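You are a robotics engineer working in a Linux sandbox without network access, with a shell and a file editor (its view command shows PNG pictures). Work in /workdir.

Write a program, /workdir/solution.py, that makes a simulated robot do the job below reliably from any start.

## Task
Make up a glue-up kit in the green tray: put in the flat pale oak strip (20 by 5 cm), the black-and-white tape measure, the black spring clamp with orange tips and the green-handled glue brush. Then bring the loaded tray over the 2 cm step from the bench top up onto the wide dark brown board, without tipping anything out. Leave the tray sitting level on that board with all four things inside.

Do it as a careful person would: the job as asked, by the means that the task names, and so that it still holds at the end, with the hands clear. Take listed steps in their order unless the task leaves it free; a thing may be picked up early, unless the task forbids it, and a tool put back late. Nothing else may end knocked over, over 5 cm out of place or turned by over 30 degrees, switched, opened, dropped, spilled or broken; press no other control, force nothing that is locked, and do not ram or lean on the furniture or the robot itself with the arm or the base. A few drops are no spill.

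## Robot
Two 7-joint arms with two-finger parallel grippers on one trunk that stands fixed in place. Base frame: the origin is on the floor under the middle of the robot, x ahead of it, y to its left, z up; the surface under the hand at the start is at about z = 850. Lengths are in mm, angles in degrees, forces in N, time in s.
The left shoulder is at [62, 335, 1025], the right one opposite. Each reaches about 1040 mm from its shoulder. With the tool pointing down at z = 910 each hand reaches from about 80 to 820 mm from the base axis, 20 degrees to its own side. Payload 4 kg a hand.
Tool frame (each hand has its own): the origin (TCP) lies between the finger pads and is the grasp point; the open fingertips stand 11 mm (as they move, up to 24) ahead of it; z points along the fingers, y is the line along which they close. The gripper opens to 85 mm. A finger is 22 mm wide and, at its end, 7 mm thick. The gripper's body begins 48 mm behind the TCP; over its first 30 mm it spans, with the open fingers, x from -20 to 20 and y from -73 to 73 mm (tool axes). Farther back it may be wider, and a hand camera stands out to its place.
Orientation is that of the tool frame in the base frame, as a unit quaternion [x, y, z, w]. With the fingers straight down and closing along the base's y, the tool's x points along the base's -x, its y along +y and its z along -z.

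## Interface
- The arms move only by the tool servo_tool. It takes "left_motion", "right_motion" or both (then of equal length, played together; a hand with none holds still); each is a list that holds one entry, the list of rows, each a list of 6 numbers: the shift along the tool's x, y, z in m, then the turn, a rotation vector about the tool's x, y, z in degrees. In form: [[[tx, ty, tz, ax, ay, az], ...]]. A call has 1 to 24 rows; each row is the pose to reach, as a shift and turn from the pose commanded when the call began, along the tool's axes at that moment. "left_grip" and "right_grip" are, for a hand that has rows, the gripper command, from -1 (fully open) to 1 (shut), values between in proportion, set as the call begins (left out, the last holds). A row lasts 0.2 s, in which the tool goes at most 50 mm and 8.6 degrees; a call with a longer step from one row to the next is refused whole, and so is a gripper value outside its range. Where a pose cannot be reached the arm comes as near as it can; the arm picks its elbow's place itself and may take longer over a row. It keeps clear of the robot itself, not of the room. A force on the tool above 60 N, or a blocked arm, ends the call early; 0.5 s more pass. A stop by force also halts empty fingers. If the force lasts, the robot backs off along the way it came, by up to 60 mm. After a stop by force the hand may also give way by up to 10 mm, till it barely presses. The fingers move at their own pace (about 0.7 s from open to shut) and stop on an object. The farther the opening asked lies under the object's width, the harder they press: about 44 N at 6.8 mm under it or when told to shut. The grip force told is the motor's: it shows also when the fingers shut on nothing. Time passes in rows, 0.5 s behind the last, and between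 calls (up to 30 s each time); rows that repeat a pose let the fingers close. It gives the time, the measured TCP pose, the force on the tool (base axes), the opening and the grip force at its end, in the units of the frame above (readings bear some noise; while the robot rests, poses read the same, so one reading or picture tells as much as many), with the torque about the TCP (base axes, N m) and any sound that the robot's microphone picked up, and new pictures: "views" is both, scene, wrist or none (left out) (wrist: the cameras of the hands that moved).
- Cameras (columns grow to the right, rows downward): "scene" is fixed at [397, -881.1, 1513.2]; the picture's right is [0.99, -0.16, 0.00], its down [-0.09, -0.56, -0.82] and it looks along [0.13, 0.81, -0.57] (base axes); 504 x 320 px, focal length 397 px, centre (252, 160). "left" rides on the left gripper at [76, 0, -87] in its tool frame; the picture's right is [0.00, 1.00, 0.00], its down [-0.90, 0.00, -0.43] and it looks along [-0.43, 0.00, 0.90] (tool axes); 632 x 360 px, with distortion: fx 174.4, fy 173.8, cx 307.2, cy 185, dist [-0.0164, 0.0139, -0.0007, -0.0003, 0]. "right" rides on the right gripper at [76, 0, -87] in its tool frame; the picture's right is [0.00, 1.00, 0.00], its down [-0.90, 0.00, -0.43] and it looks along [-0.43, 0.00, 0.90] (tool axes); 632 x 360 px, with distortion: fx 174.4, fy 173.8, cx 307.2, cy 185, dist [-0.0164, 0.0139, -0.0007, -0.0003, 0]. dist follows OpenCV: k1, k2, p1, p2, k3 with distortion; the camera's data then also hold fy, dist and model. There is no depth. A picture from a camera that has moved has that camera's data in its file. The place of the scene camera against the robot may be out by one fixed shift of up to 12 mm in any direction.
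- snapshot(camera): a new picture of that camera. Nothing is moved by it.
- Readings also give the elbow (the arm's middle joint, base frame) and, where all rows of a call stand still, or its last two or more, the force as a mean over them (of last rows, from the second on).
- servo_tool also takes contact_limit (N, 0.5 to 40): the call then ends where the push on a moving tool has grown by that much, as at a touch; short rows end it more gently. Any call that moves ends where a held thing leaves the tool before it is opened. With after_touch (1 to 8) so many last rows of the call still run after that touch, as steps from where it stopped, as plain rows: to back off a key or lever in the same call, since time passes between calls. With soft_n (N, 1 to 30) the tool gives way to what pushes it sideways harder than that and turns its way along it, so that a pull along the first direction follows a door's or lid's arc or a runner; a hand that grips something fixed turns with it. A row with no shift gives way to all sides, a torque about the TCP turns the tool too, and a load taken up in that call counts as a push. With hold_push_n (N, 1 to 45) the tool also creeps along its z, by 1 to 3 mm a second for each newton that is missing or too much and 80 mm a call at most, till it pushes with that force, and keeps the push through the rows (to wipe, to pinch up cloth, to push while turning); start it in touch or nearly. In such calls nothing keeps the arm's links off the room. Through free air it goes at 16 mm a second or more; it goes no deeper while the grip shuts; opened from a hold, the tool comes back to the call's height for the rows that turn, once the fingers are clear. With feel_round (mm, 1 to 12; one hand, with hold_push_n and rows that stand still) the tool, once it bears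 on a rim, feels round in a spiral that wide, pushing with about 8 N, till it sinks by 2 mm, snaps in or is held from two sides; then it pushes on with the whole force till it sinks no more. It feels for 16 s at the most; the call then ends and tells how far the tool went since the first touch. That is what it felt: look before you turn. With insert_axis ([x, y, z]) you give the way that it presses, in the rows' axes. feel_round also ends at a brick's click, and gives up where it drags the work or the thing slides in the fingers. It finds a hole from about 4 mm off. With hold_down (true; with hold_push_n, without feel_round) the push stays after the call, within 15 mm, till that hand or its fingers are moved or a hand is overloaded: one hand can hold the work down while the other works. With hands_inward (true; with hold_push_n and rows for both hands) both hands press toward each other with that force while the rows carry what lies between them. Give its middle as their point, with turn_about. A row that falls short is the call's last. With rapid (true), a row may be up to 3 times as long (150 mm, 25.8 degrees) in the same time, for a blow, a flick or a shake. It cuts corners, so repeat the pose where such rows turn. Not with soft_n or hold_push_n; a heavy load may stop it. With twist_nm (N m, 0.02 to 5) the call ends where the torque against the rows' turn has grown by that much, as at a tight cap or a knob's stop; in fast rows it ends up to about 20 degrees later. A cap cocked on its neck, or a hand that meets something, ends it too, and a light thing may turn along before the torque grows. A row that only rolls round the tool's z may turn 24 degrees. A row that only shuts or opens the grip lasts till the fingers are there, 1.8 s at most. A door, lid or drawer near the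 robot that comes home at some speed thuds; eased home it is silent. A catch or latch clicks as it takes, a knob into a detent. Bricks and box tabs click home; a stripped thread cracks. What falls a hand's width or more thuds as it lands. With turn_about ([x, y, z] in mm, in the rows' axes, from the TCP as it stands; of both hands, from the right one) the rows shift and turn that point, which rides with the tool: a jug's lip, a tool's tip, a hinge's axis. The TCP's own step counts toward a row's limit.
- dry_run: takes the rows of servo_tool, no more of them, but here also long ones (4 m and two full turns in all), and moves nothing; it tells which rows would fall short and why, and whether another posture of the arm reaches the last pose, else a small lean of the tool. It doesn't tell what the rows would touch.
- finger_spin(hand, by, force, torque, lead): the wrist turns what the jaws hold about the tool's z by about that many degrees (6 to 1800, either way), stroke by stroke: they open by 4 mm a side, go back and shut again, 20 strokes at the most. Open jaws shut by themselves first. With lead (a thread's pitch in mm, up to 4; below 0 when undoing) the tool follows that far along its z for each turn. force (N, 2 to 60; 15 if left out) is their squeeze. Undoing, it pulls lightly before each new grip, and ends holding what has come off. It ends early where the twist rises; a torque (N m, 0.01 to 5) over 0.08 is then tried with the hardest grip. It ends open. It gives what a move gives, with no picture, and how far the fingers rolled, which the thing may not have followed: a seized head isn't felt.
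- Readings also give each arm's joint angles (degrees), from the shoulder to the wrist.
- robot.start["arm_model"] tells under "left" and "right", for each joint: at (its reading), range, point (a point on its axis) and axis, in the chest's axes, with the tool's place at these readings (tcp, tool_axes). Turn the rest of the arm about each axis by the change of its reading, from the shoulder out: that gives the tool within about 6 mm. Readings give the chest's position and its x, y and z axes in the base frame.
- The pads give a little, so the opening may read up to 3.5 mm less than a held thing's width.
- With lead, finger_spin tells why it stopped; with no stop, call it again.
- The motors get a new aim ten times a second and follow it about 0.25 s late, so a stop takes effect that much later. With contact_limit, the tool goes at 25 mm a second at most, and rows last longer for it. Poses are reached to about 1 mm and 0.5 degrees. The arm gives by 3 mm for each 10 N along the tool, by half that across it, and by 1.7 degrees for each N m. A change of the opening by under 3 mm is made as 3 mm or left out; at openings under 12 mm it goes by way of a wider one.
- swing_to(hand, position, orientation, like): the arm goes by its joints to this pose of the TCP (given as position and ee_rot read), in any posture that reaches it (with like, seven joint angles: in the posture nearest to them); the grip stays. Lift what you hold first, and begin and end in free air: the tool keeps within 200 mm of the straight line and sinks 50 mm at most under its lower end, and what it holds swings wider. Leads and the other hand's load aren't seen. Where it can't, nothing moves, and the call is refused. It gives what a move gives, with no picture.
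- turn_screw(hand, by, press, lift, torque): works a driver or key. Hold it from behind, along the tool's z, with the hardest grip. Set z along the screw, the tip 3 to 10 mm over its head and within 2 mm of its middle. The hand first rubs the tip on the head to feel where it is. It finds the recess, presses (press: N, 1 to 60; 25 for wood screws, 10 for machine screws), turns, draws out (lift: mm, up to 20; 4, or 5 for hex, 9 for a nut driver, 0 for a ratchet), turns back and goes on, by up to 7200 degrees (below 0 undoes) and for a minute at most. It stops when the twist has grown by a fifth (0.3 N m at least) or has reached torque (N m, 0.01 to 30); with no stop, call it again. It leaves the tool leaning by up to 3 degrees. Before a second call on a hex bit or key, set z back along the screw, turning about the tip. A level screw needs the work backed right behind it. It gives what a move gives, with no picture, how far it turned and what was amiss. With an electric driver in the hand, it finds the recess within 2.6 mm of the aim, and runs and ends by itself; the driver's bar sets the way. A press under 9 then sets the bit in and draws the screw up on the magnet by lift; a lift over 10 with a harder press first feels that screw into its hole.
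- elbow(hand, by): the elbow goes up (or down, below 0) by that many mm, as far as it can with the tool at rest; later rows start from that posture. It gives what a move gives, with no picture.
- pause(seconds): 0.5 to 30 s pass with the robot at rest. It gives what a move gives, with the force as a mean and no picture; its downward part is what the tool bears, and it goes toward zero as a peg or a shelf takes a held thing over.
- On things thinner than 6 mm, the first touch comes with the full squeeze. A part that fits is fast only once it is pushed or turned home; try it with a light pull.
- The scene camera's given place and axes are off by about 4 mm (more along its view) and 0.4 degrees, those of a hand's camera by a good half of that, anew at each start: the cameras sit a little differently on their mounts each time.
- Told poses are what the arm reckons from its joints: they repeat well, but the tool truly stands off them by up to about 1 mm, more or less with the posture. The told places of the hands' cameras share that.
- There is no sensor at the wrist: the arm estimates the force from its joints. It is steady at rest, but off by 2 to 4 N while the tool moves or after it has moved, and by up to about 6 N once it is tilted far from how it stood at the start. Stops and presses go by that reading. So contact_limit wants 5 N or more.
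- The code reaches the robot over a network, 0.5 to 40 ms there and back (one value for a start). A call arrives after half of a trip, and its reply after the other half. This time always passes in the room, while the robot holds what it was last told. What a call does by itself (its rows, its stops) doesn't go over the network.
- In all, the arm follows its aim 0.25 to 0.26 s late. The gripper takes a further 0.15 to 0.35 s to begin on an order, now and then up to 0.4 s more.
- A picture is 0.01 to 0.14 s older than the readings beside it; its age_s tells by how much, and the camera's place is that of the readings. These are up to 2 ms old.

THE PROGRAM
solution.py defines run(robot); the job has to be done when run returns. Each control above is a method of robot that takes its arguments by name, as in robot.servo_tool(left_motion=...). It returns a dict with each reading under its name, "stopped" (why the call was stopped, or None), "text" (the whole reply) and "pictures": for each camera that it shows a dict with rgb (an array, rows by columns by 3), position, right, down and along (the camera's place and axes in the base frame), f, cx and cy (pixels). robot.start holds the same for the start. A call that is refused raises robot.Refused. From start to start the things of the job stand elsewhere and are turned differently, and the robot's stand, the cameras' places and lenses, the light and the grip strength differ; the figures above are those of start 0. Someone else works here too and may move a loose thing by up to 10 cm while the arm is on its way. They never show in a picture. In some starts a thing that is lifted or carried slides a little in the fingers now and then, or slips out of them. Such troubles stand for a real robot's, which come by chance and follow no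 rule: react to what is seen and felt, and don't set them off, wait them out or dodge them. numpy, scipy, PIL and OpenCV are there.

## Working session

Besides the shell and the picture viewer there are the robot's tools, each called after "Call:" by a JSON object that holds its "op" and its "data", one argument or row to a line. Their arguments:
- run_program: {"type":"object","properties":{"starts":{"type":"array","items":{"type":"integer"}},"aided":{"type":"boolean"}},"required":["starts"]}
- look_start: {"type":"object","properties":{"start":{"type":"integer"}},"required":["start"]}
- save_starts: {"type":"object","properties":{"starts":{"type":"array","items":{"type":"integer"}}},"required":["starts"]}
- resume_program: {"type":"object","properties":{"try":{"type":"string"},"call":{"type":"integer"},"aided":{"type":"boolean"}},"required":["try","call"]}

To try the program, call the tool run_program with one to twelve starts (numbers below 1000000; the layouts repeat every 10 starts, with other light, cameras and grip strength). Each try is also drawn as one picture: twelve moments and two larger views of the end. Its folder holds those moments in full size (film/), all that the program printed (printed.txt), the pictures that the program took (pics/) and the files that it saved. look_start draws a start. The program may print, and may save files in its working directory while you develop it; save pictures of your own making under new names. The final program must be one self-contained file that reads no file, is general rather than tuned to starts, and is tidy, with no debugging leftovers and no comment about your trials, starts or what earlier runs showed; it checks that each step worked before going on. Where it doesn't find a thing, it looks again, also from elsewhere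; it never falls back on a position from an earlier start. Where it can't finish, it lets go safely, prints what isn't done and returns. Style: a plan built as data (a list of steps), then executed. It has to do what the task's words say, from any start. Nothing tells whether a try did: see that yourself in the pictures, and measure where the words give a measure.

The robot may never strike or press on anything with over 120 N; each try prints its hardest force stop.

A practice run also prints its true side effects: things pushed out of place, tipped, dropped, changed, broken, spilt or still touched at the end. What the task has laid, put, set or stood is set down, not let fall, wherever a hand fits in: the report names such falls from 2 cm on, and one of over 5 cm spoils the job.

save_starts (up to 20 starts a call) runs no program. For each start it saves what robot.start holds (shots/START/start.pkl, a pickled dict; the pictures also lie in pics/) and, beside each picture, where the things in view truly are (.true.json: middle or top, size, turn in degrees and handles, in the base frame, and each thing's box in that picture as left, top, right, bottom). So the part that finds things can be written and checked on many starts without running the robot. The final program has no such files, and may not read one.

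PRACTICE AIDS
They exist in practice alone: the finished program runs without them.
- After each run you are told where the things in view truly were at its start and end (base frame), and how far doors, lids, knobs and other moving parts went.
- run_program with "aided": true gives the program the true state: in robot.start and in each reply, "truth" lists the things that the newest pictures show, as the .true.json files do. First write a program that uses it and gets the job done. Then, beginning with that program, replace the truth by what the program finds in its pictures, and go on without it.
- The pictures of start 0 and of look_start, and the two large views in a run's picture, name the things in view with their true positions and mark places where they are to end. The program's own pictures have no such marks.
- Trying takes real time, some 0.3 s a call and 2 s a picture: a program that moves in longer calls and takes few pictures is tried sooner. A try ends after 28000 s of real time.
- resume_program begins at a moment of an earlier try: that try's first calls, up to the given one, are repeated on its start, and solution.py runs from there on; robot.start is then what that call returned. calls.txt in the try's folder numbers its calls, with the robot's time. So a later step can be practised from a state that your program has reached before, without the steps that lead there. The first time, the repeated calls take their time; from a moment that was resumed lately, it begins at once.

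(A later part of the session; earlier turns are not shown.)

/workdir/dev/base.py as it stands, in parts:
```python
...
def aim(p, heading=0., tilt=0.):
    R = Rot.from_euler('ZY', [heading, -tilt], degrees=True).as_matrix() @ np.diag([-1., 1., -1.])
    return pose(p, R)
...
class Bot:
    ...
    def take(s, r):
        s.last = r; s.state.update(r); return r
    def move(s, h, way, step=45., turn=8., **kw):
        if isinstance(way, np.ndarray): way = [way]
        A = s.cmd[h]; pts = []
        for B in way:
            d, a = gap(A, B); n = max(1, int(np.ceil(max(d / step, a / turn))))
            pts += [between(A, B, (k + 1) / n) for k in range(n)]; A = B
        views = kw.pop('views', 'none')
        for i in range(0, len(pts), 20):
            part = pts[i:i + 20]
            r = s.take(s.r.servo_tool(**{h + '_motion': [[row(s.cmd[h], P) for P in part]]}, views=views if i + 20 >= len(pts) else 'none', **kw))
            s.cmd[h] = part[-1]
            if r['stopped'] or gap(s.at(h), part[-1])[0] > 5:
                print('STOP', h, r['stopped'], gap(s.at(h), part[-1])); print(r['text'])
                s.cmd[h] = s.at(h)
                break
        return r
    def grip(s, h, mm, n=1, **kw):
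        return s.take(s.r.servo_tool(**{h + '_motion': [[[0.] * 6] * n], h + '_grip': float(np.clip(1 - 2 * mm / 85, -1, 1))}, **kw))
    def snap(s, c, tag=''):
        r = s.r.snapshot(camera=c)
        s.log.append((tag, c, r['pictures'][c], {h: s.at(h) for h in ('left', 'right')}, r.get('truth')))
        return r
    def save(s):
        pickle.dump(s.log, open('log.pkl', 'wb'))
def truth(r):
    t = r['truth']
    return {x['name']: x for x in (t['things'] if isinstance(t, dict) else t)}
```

View /workdir/v/h.png

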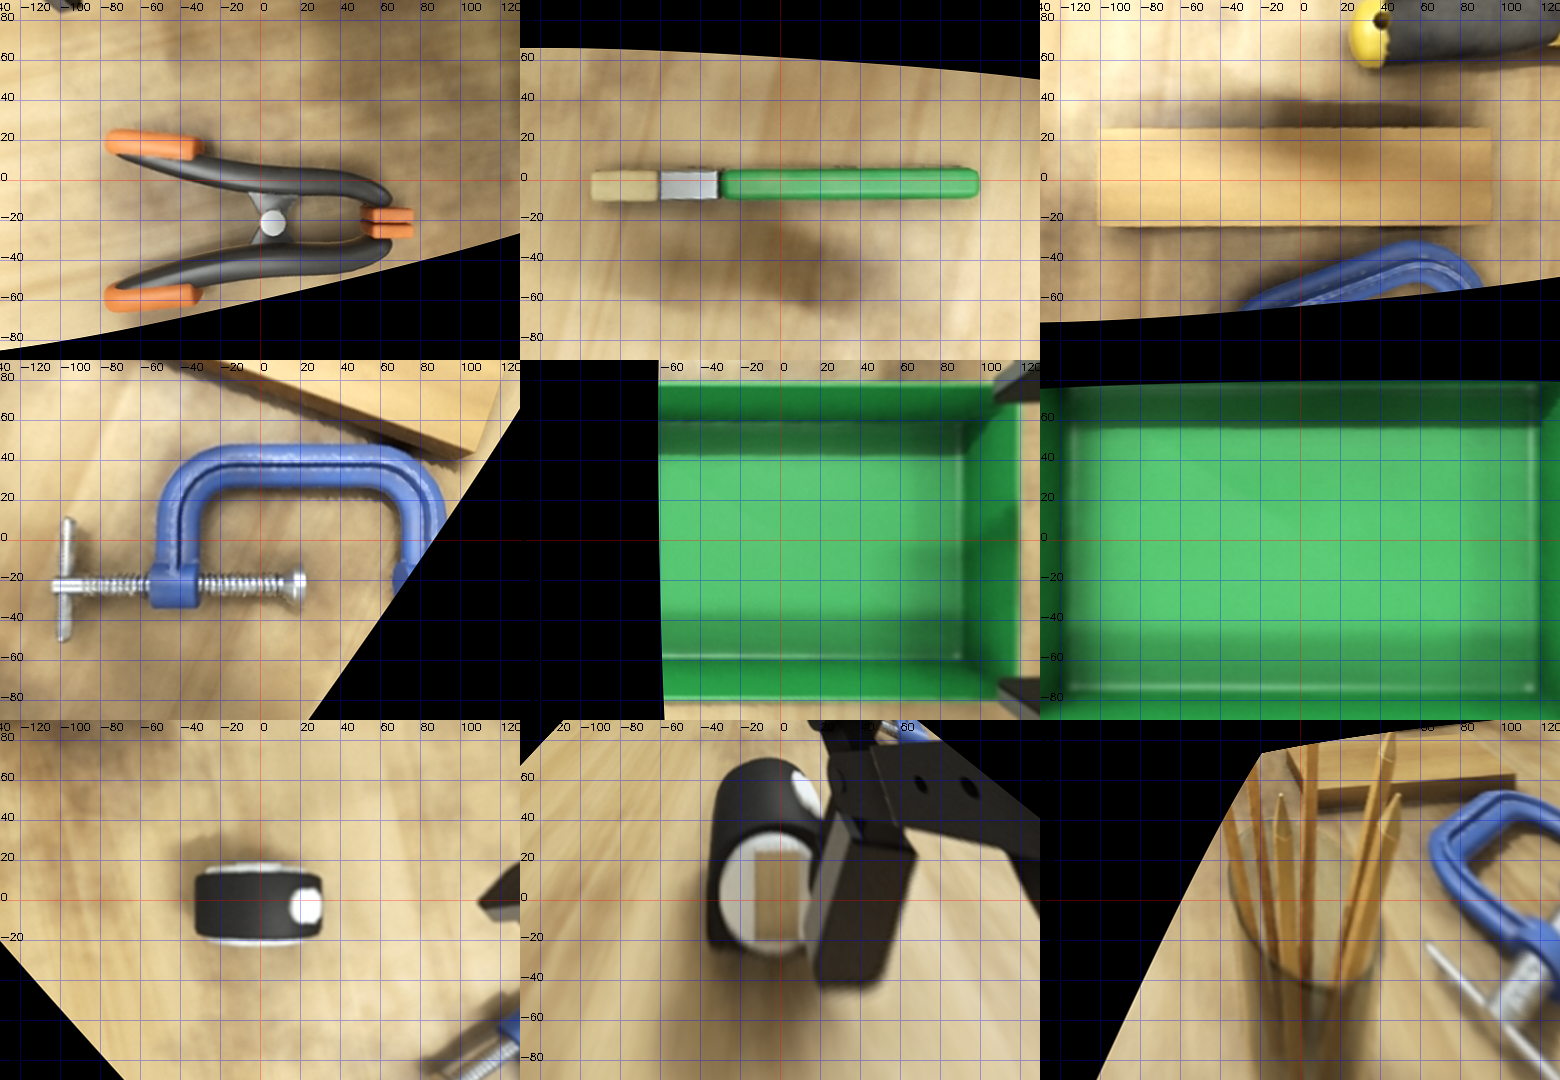

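View /workdir/v/g.png

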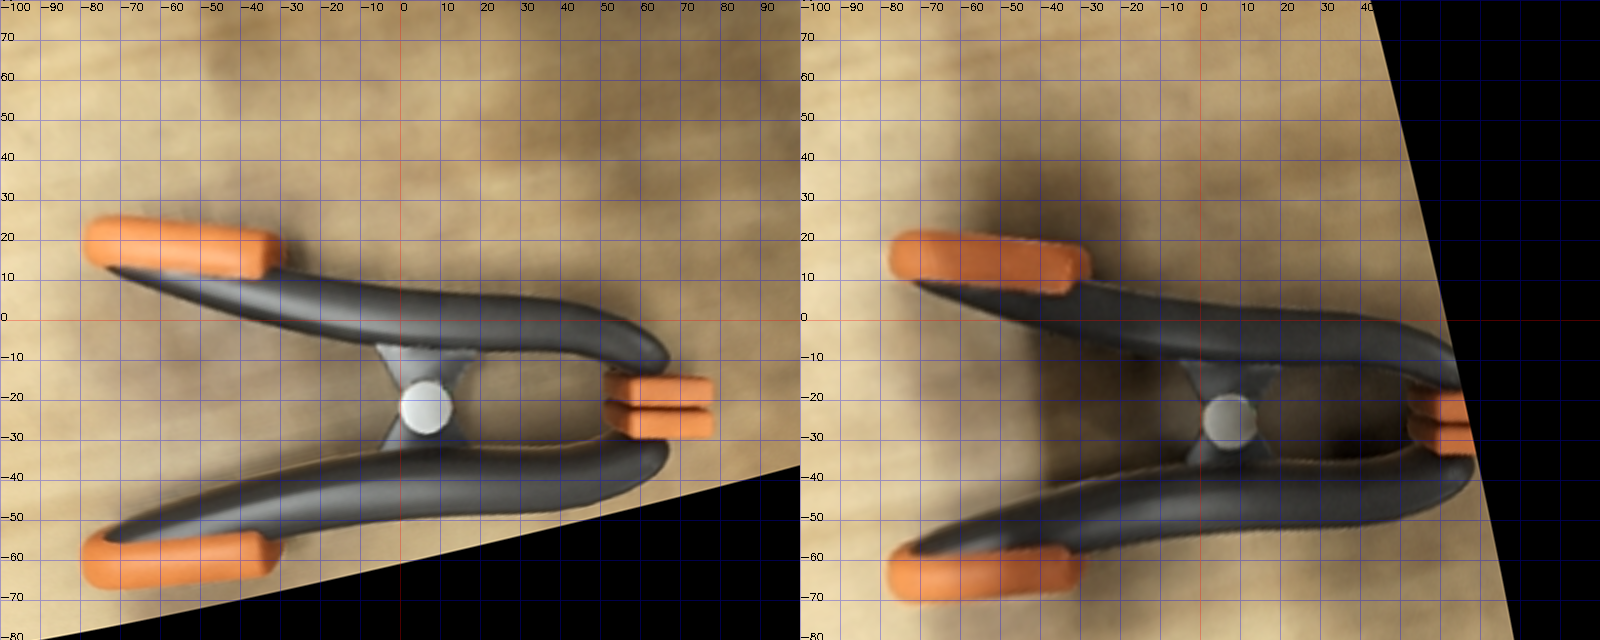

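```bash
cd /workdir/dev; cat >> base.py <<'E'
def tip(g): return -32.7 + np.sqrt(57.15**2 - (g/2-5.5)**2)
def uv(c, yaw, u, v, z):
    a = np.radians(yaw); return np.array([c[0]+u*np.cos(a)-v*np.sin(a), c[1]+u*np.sin(a)+v*np.cos(a), z])
def up(T, z):
    T = T.copy(); T[2,3] = z; return T
def rep(b, h, tag, names=()):
    r = b.last; T = truth(r)
    print(tag, 't', r['t'], 'pos', r[h+'_position'], 'F', r[h+'_contact_force'], 'M', r[h+'_wrist_torque'], 'gap', r[h+'_finger_gap'], r[h+'_gripper_force'], 'stop', r['stopped'])
    for n in names:
        t = T.get(n)
        if t: print('      ', n, t['centre'], t['yaw'], t['tilt'], t['foot_top_z'])
E
cat > e3.py <<'E'
def run(robot):
    b = Bot(robot)
    T = truth(robot.start); TR='green order tray'
    def tray(): 
        t = truth(b.take(robot.pause(seconds=0.5)))[TR]; return t['centre'], t['yaw']
    def pick(h, name, u, v, hd, w, ztip, pre):
        t = truth(b.last)[name]
        P = aim(uv(t['centre'], t['yaw'], u, v, ztip+tip(w)), hd)
        b.move(h, [up(b.cmd[h],1080), up(P,1080), up(P,950)]); b.grip(h, pre)
        b.take(robot.pause(seconds=1)); rep(b,h,'before')
        b.move(h, P, contact_limit=12); rep(b,h,'down',[name])
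        b.grip(h, 0); rep(b,h,'shut',[name])
        b.move(h, up(P,950)); b.take(robot.pause(seconds=1)); rep(b,h,'lifted',[name]); b.snap(h,'held '+name)
    def place(h, name, u, v, dh, w, ztip, hd):
        c, yaw = tray()
        P = aim(uv(c,yaw,u,v,ztip+tip(w)), yaw+dh)
        b.move(h, [up(b.cmd[h],1080), aim((b.cmd[h][:3,3]+P[:3,3])/2*[1,1,0]+[0,0,1080], (hd+yaw+dh)/2), up(P,1080), up(P,950)]); rep(b,h,'over',[name]); b.snap(h,'over '+name)
        b.move(h, up(P,P[2,3]-4), contact_limit=8); rep(b,h,'set',[name,TR])
        b.grip(h, w+7); rep(b,h,'open',[name,TR])
        b.move(h, up(b.cmd[h],980)); rep(b,h,'left',[name,TR])
    b.move('right', aim([300,-520,1150],-60))
    pick('left','oak offcut',-15,0,5,50,855,62)
    place('left','oak offcut',-15,-15,0,50,858,5)
    # push to the wall
    c,yaw = tray(); h='left'
    b.grip(h,0)
    b.move(h,[aim(uv(c,yaw,0,27,950),yaw)]); b.move(h,aim(uv(c,yaw,0,27,860+24),yaw),contact_limit=8); rep(b,h,'beside',['oak offcut',TR])
    for v in (0,-10,-14,-18,-22):
        b.move(h,aim(uv(c,yaw,0,v,860+24),yaw),step=10); rep(b,h,'push %d'%v,['oak offcut',TR])
    b.move(h,aim(uv(c,yaw,0,0,950),yaw))
    # knuckle test
    c,yaw = tray()
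    b.grip(h,60)
    for v in (20,26,32):
        b.move(h,aim(uv(c,yaw,0,v,935),yaw)); b.move(h,aim(uv(c,yaw,0,v,858+tip(60)),yaw),contact_limit=6); rep(b,h,'knuckle %d'%v,[TR])
        b.move(h,up(b.cmd[h],950)); c,yaw=tray()
    pick('left','spring clamp',18,-22,77,54,854,70)
    place('left','spring clamp',-22,14,180-5,54,857,77) if False else place('left','spring clamp',22,14,5,54,857,77)
    pick('left','glue brush',-5,0,14,16,852.5,35)
    place('left','glue brush',0,-42,0,16,873.5,14)
    b.move('left',[up(b.cmd['left'],1080),aim([400,350,1100],30)])
    pick('right','tape measure',0,0,-12,32,880,60)
    place('right','tape measure',74,25,-90,32,883,-12)
    b.snap('right','packed'); b.snap('scene','packed')
    b.save()
E
cat base.py e3.py > ../solution.py
```

```text
(no output)
```

Call:
{"op": "run_program", "data": {
  "starts": [0],
  "aided": true
}}

```text
start 0: the program ran to its end; ended at 144 s after 84 calls; force stops 0; side effects: none; picture: runs/004_start0/film.png
truly, at the start (base frame, mm): oak offcut middle [599.0, 201.0, 859.0], turned 5.0 degrees; green order tray middle [390.0, -154.0, 875.0], turned -1.0 degrees; glue brush middle [444.0, 323.0, 856.0], turned -166.0 degrees; spring clamp middle [299.0, 115.0, 862.0], turned -103.0 degrees; tape measure middle [735.0, -44.0, 883.0], turned 168.0 degrees; short walnut board middle [850.0, -275.0, 861.0], turned -160.0 degrees; pencil middle [430.0, 62.0, 928.0], turned 120.0 degrees; pencil middle [416.0, 39.0, 928.0], turned 180.0 degrees; pencil middle [458.0, 62.0, 928.0], turned 60.0 degrees; pencil middle [430.0, 16.0, 928.0], turned -120.0 degrees; pencil middle [472.0, 39.0, 928.0], turned 0.0 degrees; pencil middle [458.0, 16.0, 928.0], turned -60.0 degrees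; pencil cup middle [444.0, 39.0, 893.0], turned 0.0 degrees; g clamp middle [620.0, 100.0, 863.0], turned 25.0 degrees
truly, at the end (base frame, mm): oak offcut middle [588.0, 198.0, 859.0], turned 22.0 degrees; green order tray middle [381.0, -149.0, 875.0], turned -1.0 degrees; glue brush middle [374.0, -191.0, 860.0], turned 178.0 degrees; spring clamp middle [421.0, -156.0, 867.0], turned -177.0 degrees; tape measure middle [735.0, -44.0, 883.0], turned 168.0 degrees; short walnut board middle [850.0, -275.0, 861.0], turned -160.0 degrees; pencil middle [458.0, 16.0, 928.0], turned -60.0 degrees; pencil middle [430.0, 16.0, 928.0], turned -120.0 degrees; pencil middle [472.0, 39.0, 928.0], turned 0.0 degrees; pencil middle [416.0, 39.0, 928.0], turned 180.0 degrees; pencil cup middle [444.0, 39.0, 893.0], turned 0.0 degrees; pencil middle [458.0, 62.0, 928.0], turned 60.0 degrees; pencil middle [430.0, 62.0, 928.0], turned 120.0 degrees; g clamp middle [620.0, 100.0, 863.0], turned 25.0 degrees
far as the arm can: row 1 (row 1: joint 4 at its end (1 is at the shoulder); short by 35.0 mm and 0.0 degrees)
right joints allow a turn about the tool's z of: [320.0, -30.0]
chest position: [0.1, 0.1, 1024.8]
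chest axes: [[1.0, 0.0, 0.0], [0.0, 1.0, 0.0], [0.0, 0.0, 1.0]]
over t 132.1 pos [693.3, -88.4, 1006.0] F [0.6, -1.0, 0.5] M [0.14, 0.33, -0.09] gap 0.0 35.1 stop None
       tape measure [735.0, -44.0, 883.0] 168.0 1 [850.0, 917.0]
STOP right stopped in row 9 (right hand): the force on the tool changed by as much as was asked; the commanded pose now lies on the row's line, as far along as the tool got (np.float64(45.13381246330608), np.float64(11.880142004546059))
t: 141.5
left_position: [399.4, 349.6, 1100.9]
left_ee_rot: [-0.258, 0.966, 0.002, -0.001]
left_contact_force: [0.3, -0.9, 1.3]
left_wrist_torque: [0.09, -0.14, -0.2]
left_finger_gap: 22.7
left_gripper_force: 0.1
left_joint angles: [2.4, 3.7, 6.1, 92.6, -0.2, 83.8, 153.8]
left_elbow: [88.2, 334.0, 1445.1]
right_position: [503.7, -119.1, 924.1]
right_ee_rot: [0.637, 0.771, 0.003, 0.002]
right_contact_force: [-0.8, -0.9, 1.1]
right_wrist_torque: [-0.05, 0.11, -0.04]
right_finger_gap: 0.0
right_gripper_force: 34.1
right_joint angles: [44.3, 32.5, 30.2, 89.4, -17.7, 62.5, 90.9]
right_elbow: [227.9, -175.1, 1377.8]
right joints allow a turn about the tool's z of: [300.0, -150.0]
chest position: [0.1, 0.1, 1024.8]
chest axes: [[1.0, 0.0, 0.0], [0.0, 1.0, 0.0], [0.0, 0.0, 1.0]]
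stopped in row 9 (right hand): the force on the tool changed by as much as was asked; the commanded pose now lies on the row's line, as far along as the tool got
set t 141.5 pos [503.7, -119.1, 924.1] F [-0.8, -0.9, 1.1] M [-0.05, 0.11, -0.04] gap 0.0 34.1 stop stopped in row 9 (right hand): the force on the tool changed by as much as was asked; the commanded pose now lies on the row's line, as far along as the tool got
       tape measure [735.0, -44.0, 883.0] 168.0 1 [850.0, 917.0]
       green order tray [382.0, -148.0, 875.0] -1.0 0 [850.0, 900.0]
open t 143.0 pos [503.7, -119.1, 924.0] F [-1.2, -0.7, 0.7] M [-0.08, 0.14, -0.15] gap 38.7 0.1 stop None
       tape measure [735.0, -44.0, 883.0] 168.0 1 [850.0, 917.0]
       green order tray [381.0, -149.0, 875.0] -1.0 0 [850.0, 900.0]
left t 144.0 pos [503.4, -119.3, 979.9] F [-1.1, 0.0, 0.5] M [-0.03, -0.03, -0.04] gap 38.7 0.1 stop None
       tape measure [735.0, -44.0, 883.0] 168.0 1 [850.0, 917.0]
       green order tray [381.0, -149.0, 875.0] -1.0 0 [850.0, 900.0]
```

```bash
cd /workdir; grep -E "^(before|down|shut|lifted|over|set|open|left t|beside|push|knuckle|STOP|      )" runs/004_start0/printed.txt | cut -c1-170 | sed 's/stop None//' | head -90
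```

```text
before t 8.3 pos [584.3, 199.2, 949.7] F [-0.3, 0.5, 1.0] M [-0.14, 0.09, -0.23] gap 62.4 0.0 
down t 11.8 pos [583.8, 199.8, 875.7] F [0.1, -1.0, 0.7] M [0.1, -0.01, 0.13] gap 62.4 0.1 
       oak offcut [599.0, 201.0, 859.0] 5.0 0 [850.0, 868.0]
shut t 13.6 pos [583.7, 200.0, 876.1] F [-0.3, -0.3, 0.3] M [0.0, -0.06, -0.13] gap 49.9 43.0 
       oak offcut [599.0, 201.0, 859.0] 5.0 0 [850.0, 868.0]
STOP left stopped in row 2 (left hand): the held thing left the tool; the commanded pose is now the measured one (np.float64(0.46342759379329473), np.float64(0.1678806179
lifted t 16.5 pos [584.5, 199.6, 950.0] F [-1.3, -0.5, 0.7] M [-0.06, -0.13, 0.0] gap 0.0 31.9 
       oak offcut [588.0, 198.0, 859.0] 22.0 0 [850.0, 868.0]
over t 21.4 pos [374.1, -168.5, 950.0] F [-1.3, -0.5, -1.4] M [-0.2, -0.02, -0.09] gap 0.0 31.7 
       oak offcut [588.0, 198.0, 859.0] 22.0 0 [850.0, 868.0]
set t 25.0 pos [374.6, -168.6, 877.9] F [-0.5, 0.6, 4.8] M [-0.02, -0.08, 0.03] gap 0.0 33.8 
       oak offcut [588.0, 198.0, 859.0] 22.0 0 [850.0, 868.0]
       green order tray [390.0, -154.0, 875.0] -1.0 0 [850.0, 900.0]
open t 26.3 pos [374.5, -168.6, 875.6] F [-0.3, 0.0, 1.4] M [-0.09, -0.16, 0.06] gap 57.6 0.0 
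       oak offcut [588.0, 198.0, 859.0] 22.0 0 [850.0, 868.0]
       green order tray [389.0, -148.0, 875.0] -1.0 0 [850.0, 900.0]
left t 27.5 pos [374.2, -168.8, 981.2] F [-0.5, -0.2, -0.4] M [0.12, -0.05, -0.22] gap 57.6 0.1 
       oak offcut [588.0, 198.0, 859.0] 22.0 0 [850.0, 868.0]
       green order tray [389.0, -148.0, 875.0] -1.0 0 [850.0, 900.0]
beside t 34.3 pos [388.8, -120.3, 883.9] F [-0.2, -0.8, 0.2] M [0.12, 0.06, -0.2] gap 0.0 32.3 
       oak offcut [588.0, 198.0, 859.0] 22.0 0 [850.0, 868.0]
       green order tray [389.0, -148.0, 875.0] -1.0 0 [850.0, 900.0]
push 0 t 35.5 pos [388.4, -147.8, 884.1] F [-0.6, -0.3, 0.1] M [0.02, 0.08, -0.06] gap 0.0 31.9 
       oak offcut [588.0, 198.0, 859.0] 22.0 0 [850.0, 868.0]
       green order tray [389.0, -148.0, 875.0] -1.0 0 [850.0, 900.0]
push -10 t 36.2 pos [387.9, -157.9, 884.7] F [-1.1, -0.4, 0.6] M [-0.16, -0.08, -0.08] gap 0.0 33.1 
       oak offcut [588.0, 198.0, 859.0] 22.0 0 [850.0, 868.0]
       green order tray [389.0, -148.0, 875.0] -1.0 0 [850.0, 900.0]
push -14 t 36.9 pos [388.3, -162.2, 884.7] F [-1.1, 0.6, 0.2] M [-0.05, 0.2, -0.26] gap 0.0 32.9 
       oak offcut [588.0, 198.0, 859.0] 22.0 0 [850.0, 868.0]
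       green order tray [389.0, -148.0, 875.0] -1.0 0 [850.0, 900.0]
push -18 t 37.6 pos [387.8, -165.6, 884.1] F [-1.3, 0.6, 0.0] M [-0.13, 0.01, -0.15] gap 0.0 32.3 
       oak offcut [588.0, 198.0, 859.0] 22.0 0 [850.0, 868.0]
       green order tray [389.0, -148.0, 875.0] -1.0 0 [850.0, 900.0]
push -22 t 38.4 pos [388.2, -170.2, 883.8] F [-0.7, 0.6, -0.3] M [-0.19, -0.01, 0.0] gap 0.0 32.7 
       oak offcut [588.0, 198.0, 859.0] 22.0 0 [850.0, 868.0]
       green order tray [389.0, -148.0, 875.0] -1.0 0 [850.0, 900.0]
knuckle 20 t 45.6 pos [388.5, -127.8, 876.6] F [-0.2, -1.0, 1.2] M [-0.01, -0.01, 0.04] gap 60.5 0.1 
       green order tray [389.0, -148.0, 875.0] -1.0 0 [850.0, 900.0]
knuckle 26 t 51.1 pos [388.8, -122.4, 877.3] F [-1.5, -0.6, 2.0] M [0.02, -0.32, 0.01] gap 60.5 0.5 
       green order tray [389.0, -148.0, 875.0] -1.0 0 [850.0, 900.0]
STOP left stopped in row 2 (left hand): the force on the tool changed by as much as was asked; the commanded pose now lies on the row's line, as far along as the tool got
knuckle 32 t 57.0 pos [389.1, -116.1, 880.2] F [-0.8, -0.8, 1.9] M [0.07, -0.03, -0.07] gap 60.5 0.0 stop stopped in row 2 (left hand): the force on the tool changed by a
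       green order tray [389.0, -148.0, 875.0] -1.0 0 [850.0, 900.0]
before t 65.4 pos [273.0, 102.7, 950.0] F [0.0, 0.0, 0.4] M [0.08, 0.09, 0.06] gap 70.4 0.0 
down t 68.9 pos [272.6, 102.9, 874.0] F [0.2, 0.4, 1.8] M [-0.14, 0.18, -0.05] gap 70.4 0.0 
       spring clamp [299.0, 115.0, 862.0] -103.0 2 [849.0, 876.0]
shut t 70.8 pos [273.1, 102.7, 874.7] F [-0.7, -0.1, 1.2] M [-0.01, 0.15, -0.17] gap 57.9 43.3 
       spring clamp [298.0, 115.0, 862.0] -104.0 1 [849.0, 876.0]
lifted t 73.2 pos [273.4, 103.0, 950.6] F [0.7, -0.2, -0.6] M [-0.09, 0.05, -0.14] gap 57.9 43.5 
       spring clamp [299.0, 115.0, 938.0] -104.0 1 [925.0, 952.0]
over t 78.0 pos [411.6, -134.6, 950.4] F [1.2, -0.8, 0.3] M [0.19, 0.09, -0.23] gap 57.9 43.6 
       spring clamp [431.0, -156.0, 938.0] -177.0 1 [924.0, 951.0]
STOP left stopped in row 2 (left hand): the force on the tool changed by as much as was asked; the commanded pose now lies on the row's line, as far along as the tool got
set t 82.0 pos [411.6, -134.4, 878.4] F [-0.2, 0.6, 1.3] M [-0.17, -0.06, 0.04] gap 57.9 43.6 stop stopped in row 2 (left hand): the force on the tool changed by as much 
       spring clamp [431.0, -156.0, 866.0] -177.0 1 [853.0, 880.0]
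       green order tray [390.0, -148.0, 875.0] -1.0 0 [850.0, 900.0]
open t 83.1 pos [411.5, -134.4, 878.3] F [-0.2, 0.6, 0.8] M [-0.17, -0.07, 0.03] gap 61.1 0.1 
       spring clamp [431.0, -156.0, 866.0] -177.0 2 [853.0, 880.0]
       green order tray [390.0, -148.0, 875.0] -1.0 0 [850.0, 900.0]
left t 85.0 pos [411.2, -135.1, 978.9] F [-1.4, 0.9, 0.5] M [-0.16, -0.05, -0.21] gap 61.1 0.1 
       spring clamp [431.0, -156.0, 866.0] -177.0 2 [853.0, 880.0]
       green order tray [390.0, -148.0, 875.0] -1.0 0 [850.0, 900.0]
before t 92.3 pos [448.6, 324.2, 950.3] F [-1.5, -1.8, 1.1] M [0.49, -0.11, -0.14] gap 35.2 0.0 
down t 95.8 pos [448.3, 323.8, 877.0] F [-0.5, -1.4, 0.9] M [0.17, -0.09, -0.05] gap 35.2 0.0 
       glue brush [444.0, 323.0, 856.0] -166.0 0 [850.0, 862.0]
shut t 97.3 pos [448.4, 323.7, 878.2] F [-0.2, -1.1, 1.5] M [0.16, 0.03, -0.15] gap 16.0 44.3 
       glue brush [444.0, 322.0, 856.0] -166.0 0 [850.0, 862.0]
lifted t 99.8 pos [448.1, 323.7, 950.5] F [0.7, -0.5, 0.3] M [-0.15, 0.1, -0.18] gap 16.0 44.3 
       glue brush [444.0, 322.0, 928.0] -166.0 0 [922.0, 935.0]
over t 105.3 pos [389.4, -190.1, 949.7] F [-0.6, 0.6, -0.8] M [-0.19, -0.13, -0.1] gap 16.0 44.3 
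       glue brush [384.0, -191.0, 928.0] 179.0 0 [921.0, 934.0]
set t 108.1 pos [389.6, -190.2, 893.8] F [-0.2, -0.4, 0.0] M [-0.05, 0.18, -0.01] gap 16.0 43.9 
       glue brush [385.0, -191.0, 872.0] 179.0 0 [866.0, 878.0]
       green order tray [390.0, -148.0, 875.0] -1.0 0 [850.0, 900.0]
open t 109.2 pos [389.6, -189.8, 894.6] F [-0.4, -0.4, 0.5] M [-0.06, 0.14, -0.01] gap 22.7 0.1 
       glue brush [384.0, -190.0, 860.0] 179.0 0 [854.0, 866.0]
       green order tray [390.0, -148.0, 875.0] -1.0 0 [850.0, 900.0]
left t 110.2 pos [389.4, -189.5, 980.4] F [0.4, -1.1, -0.7] M [0.03, -0.05, -0.12] gap 22.7 0.1 
       glue brush [384.0, -190.0, 860.0] 179.0 0 [854.0, 866.0]
       green order tray [390.0, -148.0, 875.0] -1.0 0 [850.0, 900.0]
STOP right None (np.float64(168.93528346677616), np.float64(7.924687473524124))
before t 121.0 pos [663.0, -123.1, 1080.3] F [0.0, -1.2, 1.2] M [0.07, 0.09, -0.08] gap 60.5 0.1 
STOP right None (np.float64(121.38186099264462), np.float64(4.911196985576076))
down t 125.6 pos [692.2, -91.4, 1006.7] F [-0.1, 0.1, 0.5] M [-0.18, 0.04, -0.02] gap 60.5 0.0 
       tape measure [735.0, -44.0, 883.0] 168.0 1 [850.0, 917.0]
shut t 127.1 pos [692.3, -91.5, 1006.9] F [-0.1, 0.2, 0.6] M [-0.2, 0.04, -0.01] gap 0.0 35.2 
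       tape measure [735.0, -44.0, 883.0] 168.0 1 [850.0, 917.0]
STOP right None (np.float64(79.97662158406038), np.float64(4.450224472554155))
lifted t 129.9 pos [693.7, -88.1, 1002.4] F [-0.2, -0.4, 0.4] M [-0.05, -0.11, 0.2] gap 0.0 34.7 
```

View /workdir/runs/004_start0/film.png

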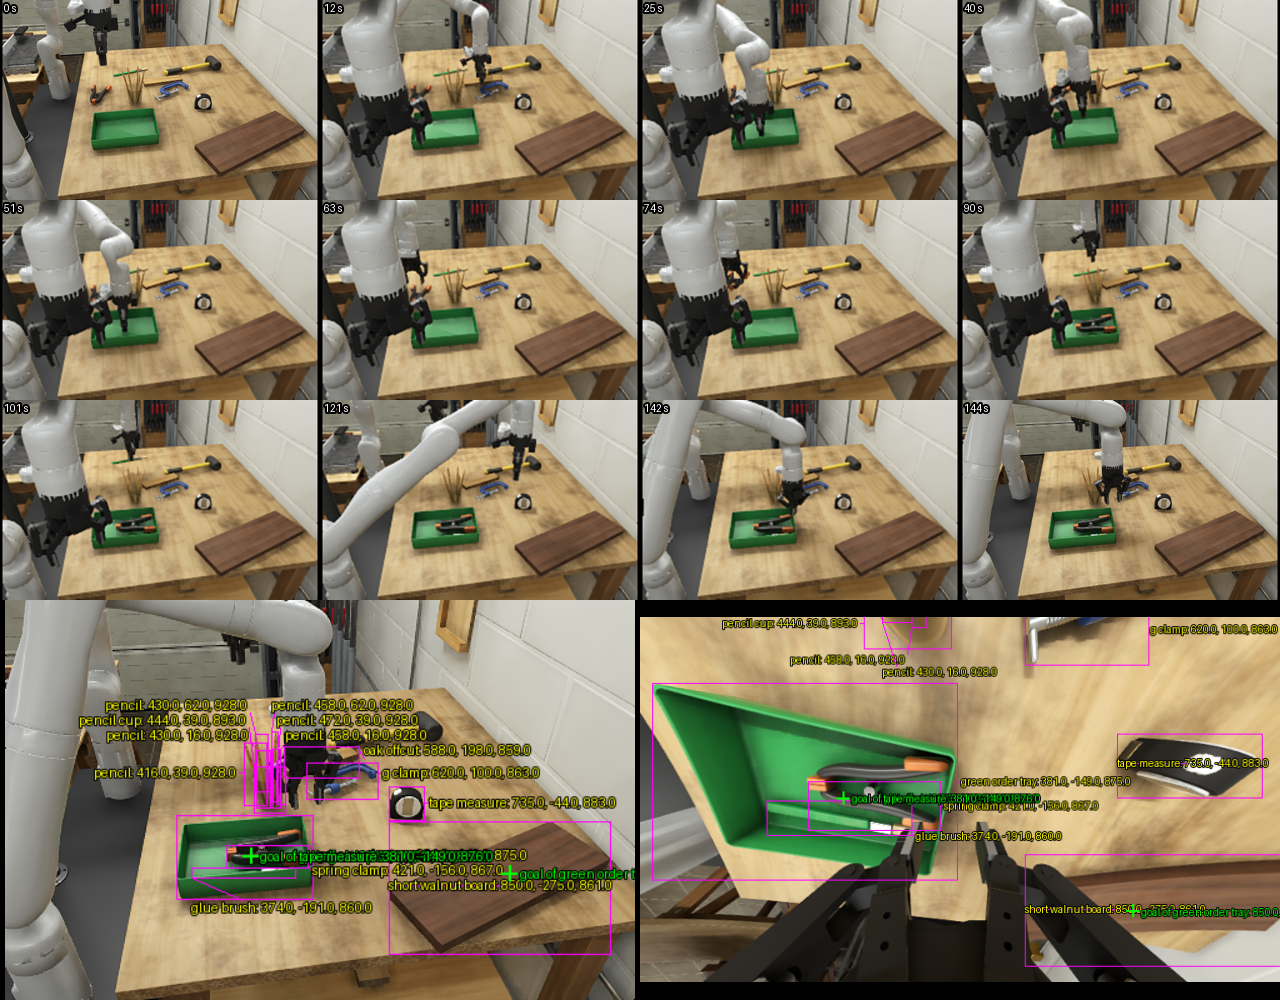

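```bash
cd /workdir/dev; sed -i "s/; print(r\['text'\])$//" base.py; sed -i "s/print('STOP', h, r\['stopped'\], gap(s.at(h), part\[-1\]))/print('STOP', h, str(r['stopped'])[:90], np.round(gap(s.at(h), part[-1]),1))/; s/'stop', r\['stopped'\])/'STOPPED' if r['stopped'] else '')/" base.py
cat > e4.py <<'E'
def run(robot):
    b = Bot(robot)
    T = truth(robot.start); TR='green order tray'
    def tray(): 
        t = truth(b.take(robot.pause(seconds=0.5)))[TR]; return t['centre'], t['yaw']
    def pick(h, name, u, v, hd0, w, ztip, pre, tilt=0, hi=1080):
      for k in range(3):
        t = truth(b.last)[name]
        hd = hd0 + (t['yaw']-hd0+90)%180-90
        P = aim(uv(t['centre'], t['yaw'], u, v, ztip+tip(w)), hd, tilt)
        b.move(h, [up(b.cmd[h],hi), up(P,hi), up(P,950)]); b.grip(h, pre)
        b.take(robot.pause(seconds=2)); rep(b,h,'before')
        b.move(h, P, contact_limit=12)
        b.grip(h, 0); rep(b,h,'shut',[name])
        b.move(h, up(P,950)); b.take(robot.pause(seconds=2)); rep(b,h,'lifted',[name]); b.snap(h,'held '+name)
        if b.state[h+'_finger_gap']>5: return hd
    def place(h, name, u, v, dh, w, ztip, hd, tilt=0, hi=1080):
        c, yaw = tray()
        P = aim(uv(c,yaw,u,v,ztip+tip(w)), yaw+dh, tilt)
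        b.move(h, [up(b.cmd[h],hi), aim((b.cmd[h][:3,3]+P[:3,3])/2*[1,1,0]+[0,0,hi], (hd+yaw+dh)/2, tilt), up(P,hi), up(P,950)]); rep(b,h,'over',[name]); b.snap(h,'over '+name)
        b.move(h, up(P,P[2,3]-4), contact_limit=6); rep(b,h,'set',[name,TR])
        b.move(h, up(b.cmd[h], b.cmd[h][2,3]+1))
        b.grip(h, w+7); rep(b,h,'open',[name,TR])
        b.move(h, up(b.cmd[h],980)); rep(b,h,'left',[name,TR])
    b.move('right', aim([300,-520,1150],-60))
    hd=pick('left','oak offcut',-15,0,5,50,856,62)
    place('left','oak offcut',-15,-32,0,50,859,hd)
    c,yaw = tray(); h='left'
    b.grip(h,0)
    b.move(h,[aim(uv(c,yaw,0,12,950),yaw)]); b.move(h,aim(uv(c,yaw,0,12,863+24),yaw),contact_limit=8); rep(b,h,'beside',['oak offcut',TR])
    for v in (-14,-18,-22):
        b.move(h,aim(uv(c,yaw,0,v,863+24),yaw),step=10); rep(b,h,'push %d'%v,['oak offcut',TR])
    b.move(h,aim(uv(c,yaw,0,0,950),yaw))
    hd=pick('left','spring clamp',18,-22,77,56,854,72)
    place('left','spring clamp',-48,25,0,58,857,hd)
    hd=pick('left','glue brush',-5,0,14,16,852.5,35)
    place('left','glue brush',0,-46,0,16,873.5,hd)
    b.move('left',[up(b.cmd['left'],1080),aim([400,450,1100],60)])
    b.move('right',aim([450,-250,1050],-100))
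    hd=pick('right','tape measure',0,0,-192,36,880,60,-20,990)
    place('right','tape measure',76,25,-90,36,883,hd,-20,990)
    b.snap('right','packed'); b.snap('scene','packed')
    b.move('right',aim([450,-250,1050],-100))
    b.save()
E
cat base.py e4.py > ../solution.py
```

```text
(no output)
```

Call:
{"op": "run_program", "data": {
  "starts": [0],
  "aided": true
}}

```text
start 0: the program ran to its end; ended at 130 s after 74 calls; force stops 0; side effects: none; picture: runs/005_start0/film.png
truly, at the start (base frame, mm): oak offcut middle [599.0, 201.0, 859.0], turned 5.0 degrees; green order tray middle [390.0, -154.0, 875.0], turned -1.0 degrees; glue brush middle [444.0, 323.0, 856.0], turned -166.0 degrees; spring clamp middle [299.0, 115.0, 862.0], turned -103.0 degrees; tape measure middle [735.0, -44.0, 883.0], turned 168.0 degrees; short walnut board middle [850.0, -275.0, 861.0], turned -160.0 degrees; pencil middle [430.0, 62.0, 928.0], turned 120.0 degrees; pencil middle [416.0, 39.0, 928.0], turned 180.0 degrees; pencil middle [458.0, 62.0, 928.0], turned 60.0 degrees; pencil middle [430.0, 16.0, 928.0], turned -120.0 degrees; pencil middle [472.0, 39.0, 928.0], turned 0.0 degrees; pencil middle [458.0, 16.0, 928.0], turned -60.0 degrees; pencil cup middle [444.0, 39.0, 893.0], turned 0.0 degrees; g clamp middle [620.0, 100.0, 863.0], turned 25.0 degrees
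truly, at the end (base frame, mm): oak offcut middle [388.0, -213.0, 863.0], turned -1.0 degrees; green order tray middle [390.0, -161.0, 875.0], turned -1.0 degrees; glue brush middle [381.0, -207.0, 878.0], turned 179.0 degrees; spring clamp middle [358.0, -158.0, 866.0], turned 178.0 degrees; tape measure middle [465.0, -135.0, 887.0], turned -91.0 degrees; short walnut board middle [850.0, -275.0, 861.0], turned -160.0 degrees; pencil middle [458.0, 16.0, 928.0], turned -60.0 degrees; pencil middle [430.0, 16.0, 928.0], turned -120.0 degrees; pencil middle [472.0, 39.0, 928.0], turned 0.0 degrees; pencil middle [416.0, 39.0, 928.0], turned 180.0 degrees; pencil cup middle [444.0, 39.0, 893.0], turned 0.0 degrees; pencil middle [458.0, 62.0, 928.0], turned 60.0 degrees; pencil middle [430.0, 62.0, 928.0], turned 120.0 degrees; g clamp middle [620.0, 100.0, 863.0], turned 25.0 degrees
7, 324.4, 949.4] F [-0.9, 0.4, 0.2] M [-0.2, -0.15, -0.23] gap 16.0 44.3 
       glue brush [444.0, 322.0, 929.0] -166.0 0 [923.0, 935.0]
over t 89.2 pos [388.2, -206.3, 950.2] F [-1.1, -1.0, 0.0] M [0.14, -0.13, 0.06] gap 16.0 43.6 
       glue brush [381.0, -207.0, 928.0] 179.0 0 [922.0, 935.0]
STOP left stopped in row 2 (left hand): the force on the tool changed by as much as was asked; the c [5.8 0.3]
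set t 92.2 pos [388.4, -206.4, 899.6] F [-0.9, -1.2, 2.4] M [0.06, 0.0, -0.13] gap 16.0 44.2 STOPPED
       glue brush [381.0, -207.0, 878.0] 179.0 0 [872.0, 884.0]
       green order tray [390.0, -161.0, 875.0] -1.0 0 [850.0, 900.0]
open t 94.6 pos [388.6, -206.5, 900.3] F [-0.8, -1.2, 1.4] M [0.06, -0.08, -0.18] gap 22.7 0.0 
       glue brush [381.0, -207.0, 878.0] 179.0 0 [872.0, 884.0]
       green order tray [390.0, -161.0, 875.0] -1.0 0 [850.0, 900.0]
left t 95.5 pos [388.0, -206.0, 980.4] F [-0.1, -1.2, -0.1] M [0.02, 0.03, -0.24] gap 22.7 0.1 
       glue brush [381.0, -207.0, 878.0] 179.0 0 [872.0, 884.0]
       green order tray [390.0, -161.0, 875.0] -1.0 0 [850.0, 900.0]
before t 111.0 pos [734.0, -43.5, 950.3] F [-0.4, -0.5, 0.5] M [0.09, 0.09, 0.0] gap 60.5 0.2 
shut t 115.4 pos [733.7, -42.9, 903.8] F [0.8, -1.6, 2.0] M [0.27, 0.19, 0.16] gap 32.0 44.1 
       tape measure [735.0, -43.0, 883.0] 168.0 0 [850.0, 917.0]
lifted t 118.9 pos [734.0, -43.8, 949.3] F [-0.4, -0.4, -3.2] M [-0.08, 0.19, -0.05] gap 32.0 43.7 
       tape measure [736.0, -44.0, 929.0] 168.0 0 [896.0, 963.0]
over t 123.7 pos [465.0, -136.5, 949.7] F [-0.3, 0.0, -1.8] M [-0.31, -0.1, -0.01] gap 32.0 44.0 
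       tape measure [465.0, -135.0, 927.0] -91.0 2 [892.0, 962.0]
STOP right stopped in row 2 (right hand): the force on the tool changed by as much as was asked; the  [9.1 0.1]
set t 126.2 pos [466.4, -137.7, 911.2] F [-0.4, -0.6, -0.9] M [-0.27, -0.06, 0.07] gap 32.0 43.7 STOPPED
       tape measure [466.0, -136.0, 889.0] -91.0 2 [854.0, 923.0]
       green order tray [390.0, -161.0, 875.0] -1.0 0 [850.0, 900.0]
open t 128.1 pos [465.4, -136.9, 911.9] F [-0.1, -0.5, -0.4] M [-0.01, -0.1, 0.12] gap 43.2 0.1 
       tape measure [465.0, -135.0, 887.0] -91.0 0 [854.0, 921.0]
       green order tray [390.0, -161.0, 875.0] -1.0 0 [850.0, 900.0]
left t 129.1 pos [465.7, -137.2, 980.2] F [0.6, -0.5, 0.9] M [-0.13, -0.03, -0.16] gap 43.2 0.0 
       tape measure [465.0, -135.0, 887.0] -91.0 0 [854.0, 921.0]
       green order tray [390.0, -161.0, 875.0] -1.0 0 [850.0, 900.0]
```

```bash
cd /workdir; cut -c1-150 runs/005_start0/printed.txt | head -52; tail -2 runs/005_start0/calls.txt
cd dev; cat > e5.py <<'E'
def run(robot):
    b = Bot(robot); TR='green order tray'; h='right'
    N=[TR,'oak offcut','spring clamp','tape measure','glue brush']
    def tray(): 
        t = truth(b.take(robot.pause(seconds=0.5)))[TR]; return t['centre'], t['yaw']
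    for (u, tilt, depth, v) in ((118.5,0,25,-15),(118.5,-40,22,-15),(-118.5,-40,22,-15),(-118.5,0,30,0)):
        c,yaw = tray(); print('=====',u,tilt,depth,v)
        P = aim(uv(c,yaw,u,v,900-depth), yaw-90, tilt)
        P[:3,3] -= P[:3,2]*(24-12)
        b.move(h,[up(b.cmd[h],1000),up(P,1000)]); b.grip(h,14)
        b.move(h,up(P,950)); b.move(h,P,contact_limit=8); rep(b,h,'down',N[:1])
        b.grip(h,0); rep(b,h,'shut',N[:1])
        for dz in (10,25,45):
            b.move(h,up(P,P[2,3]+dz),step=8); b.take(robot.pause(seconds=1)); rep(b,h,'lift %d'%dz,N[:1])
        b.take(robot.pause(seconds=5)); rep(b,h,'held',N); b.snap('scene','held'); b.snap(h,'held')
        Q = up(P,P[2,3]+45); Q2=Q.copy(); Q2[1,3]-=60
        b.move(h,[Q2,Q],step=20); rep(b,h,'carried',N[:1])
        b.move(h,P,contact_limit=15); rep(b,h,'set',N[:1])
        b.grip(h,14); b.move(h,up(P,1000)); rep(b,h,'free',N)
    b.save()
E
cat base.py e5.py > ../solution.py
```

```text
before t 9.9 pos [584.3, 199.2, 949.9] F [-1.0, 0.3, 0.9] M [-0.1, -0.09, -0.24] gap 62.4 0.0 
shut t 15.2 pos [583.8, 199.7, 876.9] F [-0.3, -1.2, 3.5] M [-0.05, 0.21, -0.11] gap 49.9 43.3 
       oak offcut [599.0, 200.0, 859.0] 5.0 0 [850.0, 868.0]
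lifted t 18.6 pos [583.8, 199.4, 949.7] F [-0.3, -1.3, 0.0] M [0.12, -0.09, -0.02] gap 49.9 42.9 
       oak offcut [599.0, 200.0, 932.0] 5.0 0 [923.0, 941.0]
over t 23.4 pos [374.6, -186.5, 950.8] F [-1.0, -0.8, -1.5] M [0.15, -0.09, 0.03] gap 49.9 43.8 
       oak offcut [389.0, -187.0, 923.0] -1.0 7 [901.0, 944.0]
STOP left stopped in row 2 (left hand): the force on the tool changed by as much as was asked; the c [27.1  0.3]
set t 26.2 pos [374.8, -186.0, 903.1] F [-0.1, -0.4, 0.8] M [-0.01, -0.23, 0.07] gap 49.9 44.1 STOPPED
       oak offcut [389.0, -187.0, 875.0] -1.0 7 [854.0, 897.0]
       green order tray [390.0, -154.0, 875.0] -1.0 0 [850.0, 900.0]
open t 28.0 pos [374.8, -186.1, 904.9] F [-0.4, -0.9, 0.5] M [0.2, -0.07, -0.29] gap 57.3 0.0 
       oak offcut [388.0, -187.0, 863.0] -1.0 0 [854.0, 872.0]
       green order tray [390.0, -154.0, 875.0] -1.0 0 [850.0, 900.0]
left t 29.0 pos [374.8, -186.4, 980.2] F [-0.4, -0.4, 0.9] M [0.05, -0.16, -0.21] gap 57.3 0.1 
       oak offcut [388.0, -187.0, 863.0] -1.0 0 [854.0, 872.0]
       green order tray [390.0, -154.0, 875.0] -1.0 0 [850.0, 900.0]
beside t 35.3 pos [389.8, -141.6, 887.1] F [-0.8, 0.2, 0.8] M [-0.08, -0.07, 0.03] gap 0.0 35.1 
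       oak offcut [388.0, -187.0, 863.0] -1.0 0 [854.0, 872.0]
       green order tray [390.0, -154.0, 875.0] -1.0 0 [850.0, 900.0]
push -14 t 36.4 pos [389.3, -167.3, 887.8] F [-0.7, 0.2, 1.1] M [-0.08, 0.02, -0.12] gap 0.0 34.6 
       oak offcut [387.0, -204.0, 863.0] -2.0 0 [854.0, 872.0]
       green order tray [390.0, -154.0, 875.0] -1.0 0 [850.0, 900.0]
push -18 t 37.2 pos [389.6, -171.4, 888.2] F [-0.8, 0.1, 2.1] M [0.24, 0.08, -0.16] gap 0.0 35.0 
       oak offcut [388.0, -208.0, 863.0] -1.0 0 [854.0, 872.0]
       green order tray [390.0, -156.0, 875.0] -1.0 0 [850.0, 900.0]
push -22 t 37.9 pos [388.9, -175.7, 887.6] F [-1.0, -0.9, 0.9] M [-0.03, -0.03, -0.07] gap 0.0 35.2 
       oak offcut [387.0, -213.0, 863.0] -1.0 0 [854.0, 872.0]
       green order tray [389.0, -161.0, 875.0] -1.0 0 [850.0, 900.0]
before t 46.6 pos [272.2, 102.3, 951.8] F [1.6, -0.4, 0.1] M [-0.03, 0.31, -0.13] gap 72.0 0.0 
shut t 52.0 pos [272.4, 102.9, 876.0] F [-1.1, -1.4, 1.3] M [0.18, -0.28, -0.12] gap 57.9 43.8 
       spring clamp [297.0, 115.0, 862.0] -104.0 1 [849.0, 875.0]
lifted t 55.5 pos [272.4, 102.2, 951.8] F [-0.1, -0.2, -0.8] M [-0.11, -0.23, -0.37] gap 57.9 43.7 
       spring clamp [298.0, 114.0, 938.0] -104.0 1 [924.0, 951.0]
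over t 60.4 pos [340.7, -135.3, 950.0] F [-1.3, -0.4, -0.3] M [0.02, -0.06, -0.14] gap 57.9 43.3 
       spring clamp [358.0, -158.0, 936.0] 178.0 2 [922.0, 950.0]
STOP left stopped in row 2 (left hand): the force on the tool changed by as much as was asked; the c [7.5 0.6]
set t 64.3 pos [341.3, -135.5, 879.9] F [-0.4, -0.7, 1.0] M [-0.07, -0.1, -0.04] gap 57.9 43.4 STOPPED
       spring clamp [358.0, -158.0, 866.0] 178.0 1 [853.0, 879.0]
       green order tray [390.0, -161.0, 875.0] -1.0 0 [850.0, 900.0]
open t 66.2 pos [341.1, -135.1, 880.7] F [-0.5, -1.3, 0.5] M [0.21, 0.05, 0.06] gap 65.6 0.0 
       spring clamp [358.0, -158.0, 866.0] 178.0 2 [853.0, 880.0]
       green order tray [390.0, -161.0, 875.0] -1.0 0 [850.0, 900.0]
left t 67.3 pos [341.3, -134.8, 980.6] F [-0.4, -0.2, 0.8] M [-0.08, 0.08, -0.17] gap 65.6 0.0 
       spring clamp [358.0, -158.0, 866.0] 178.0 2 [853.0, 880.0]
       green order tray [390.0, -161.0, 875.0] -1.0 0 [850.0, 900.0]
before t 75.2 pos [450.3, 324.4, 949.5] F [0.5, -1.4, 0.4] M [0.06, 0.09, -0.07] gap 35.5 0.0 
shut t 80.0 pos [450.8, 324.5, 876.2] F [0.4, -0.1, 0.6] M [0.16, -0.01, -0.07] gap 16.0 44.2 
       glue brush [444.0, 322.0, 856.0] -166.0 0 [850.0, 862.0]
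lifted t 83.5 pos [450.7, 324.4, 949.4] F [-0.9, 0.4, 0.2] M [-0.2, -0.15, -0.23] gap 16.0 44.3 
       glue brush [444.0, 322.0, 929.0] -166.0 0 [923.0, 935.0]
over t 89.2 pos [388.2, -206.3, 950.2] F [-1.1, -1.0, 0.0] M [0.14, -0.13, 0.06] gap 16.0 43.6 
73 129.2 s snapshot
74 130.3 s servo_tool
```

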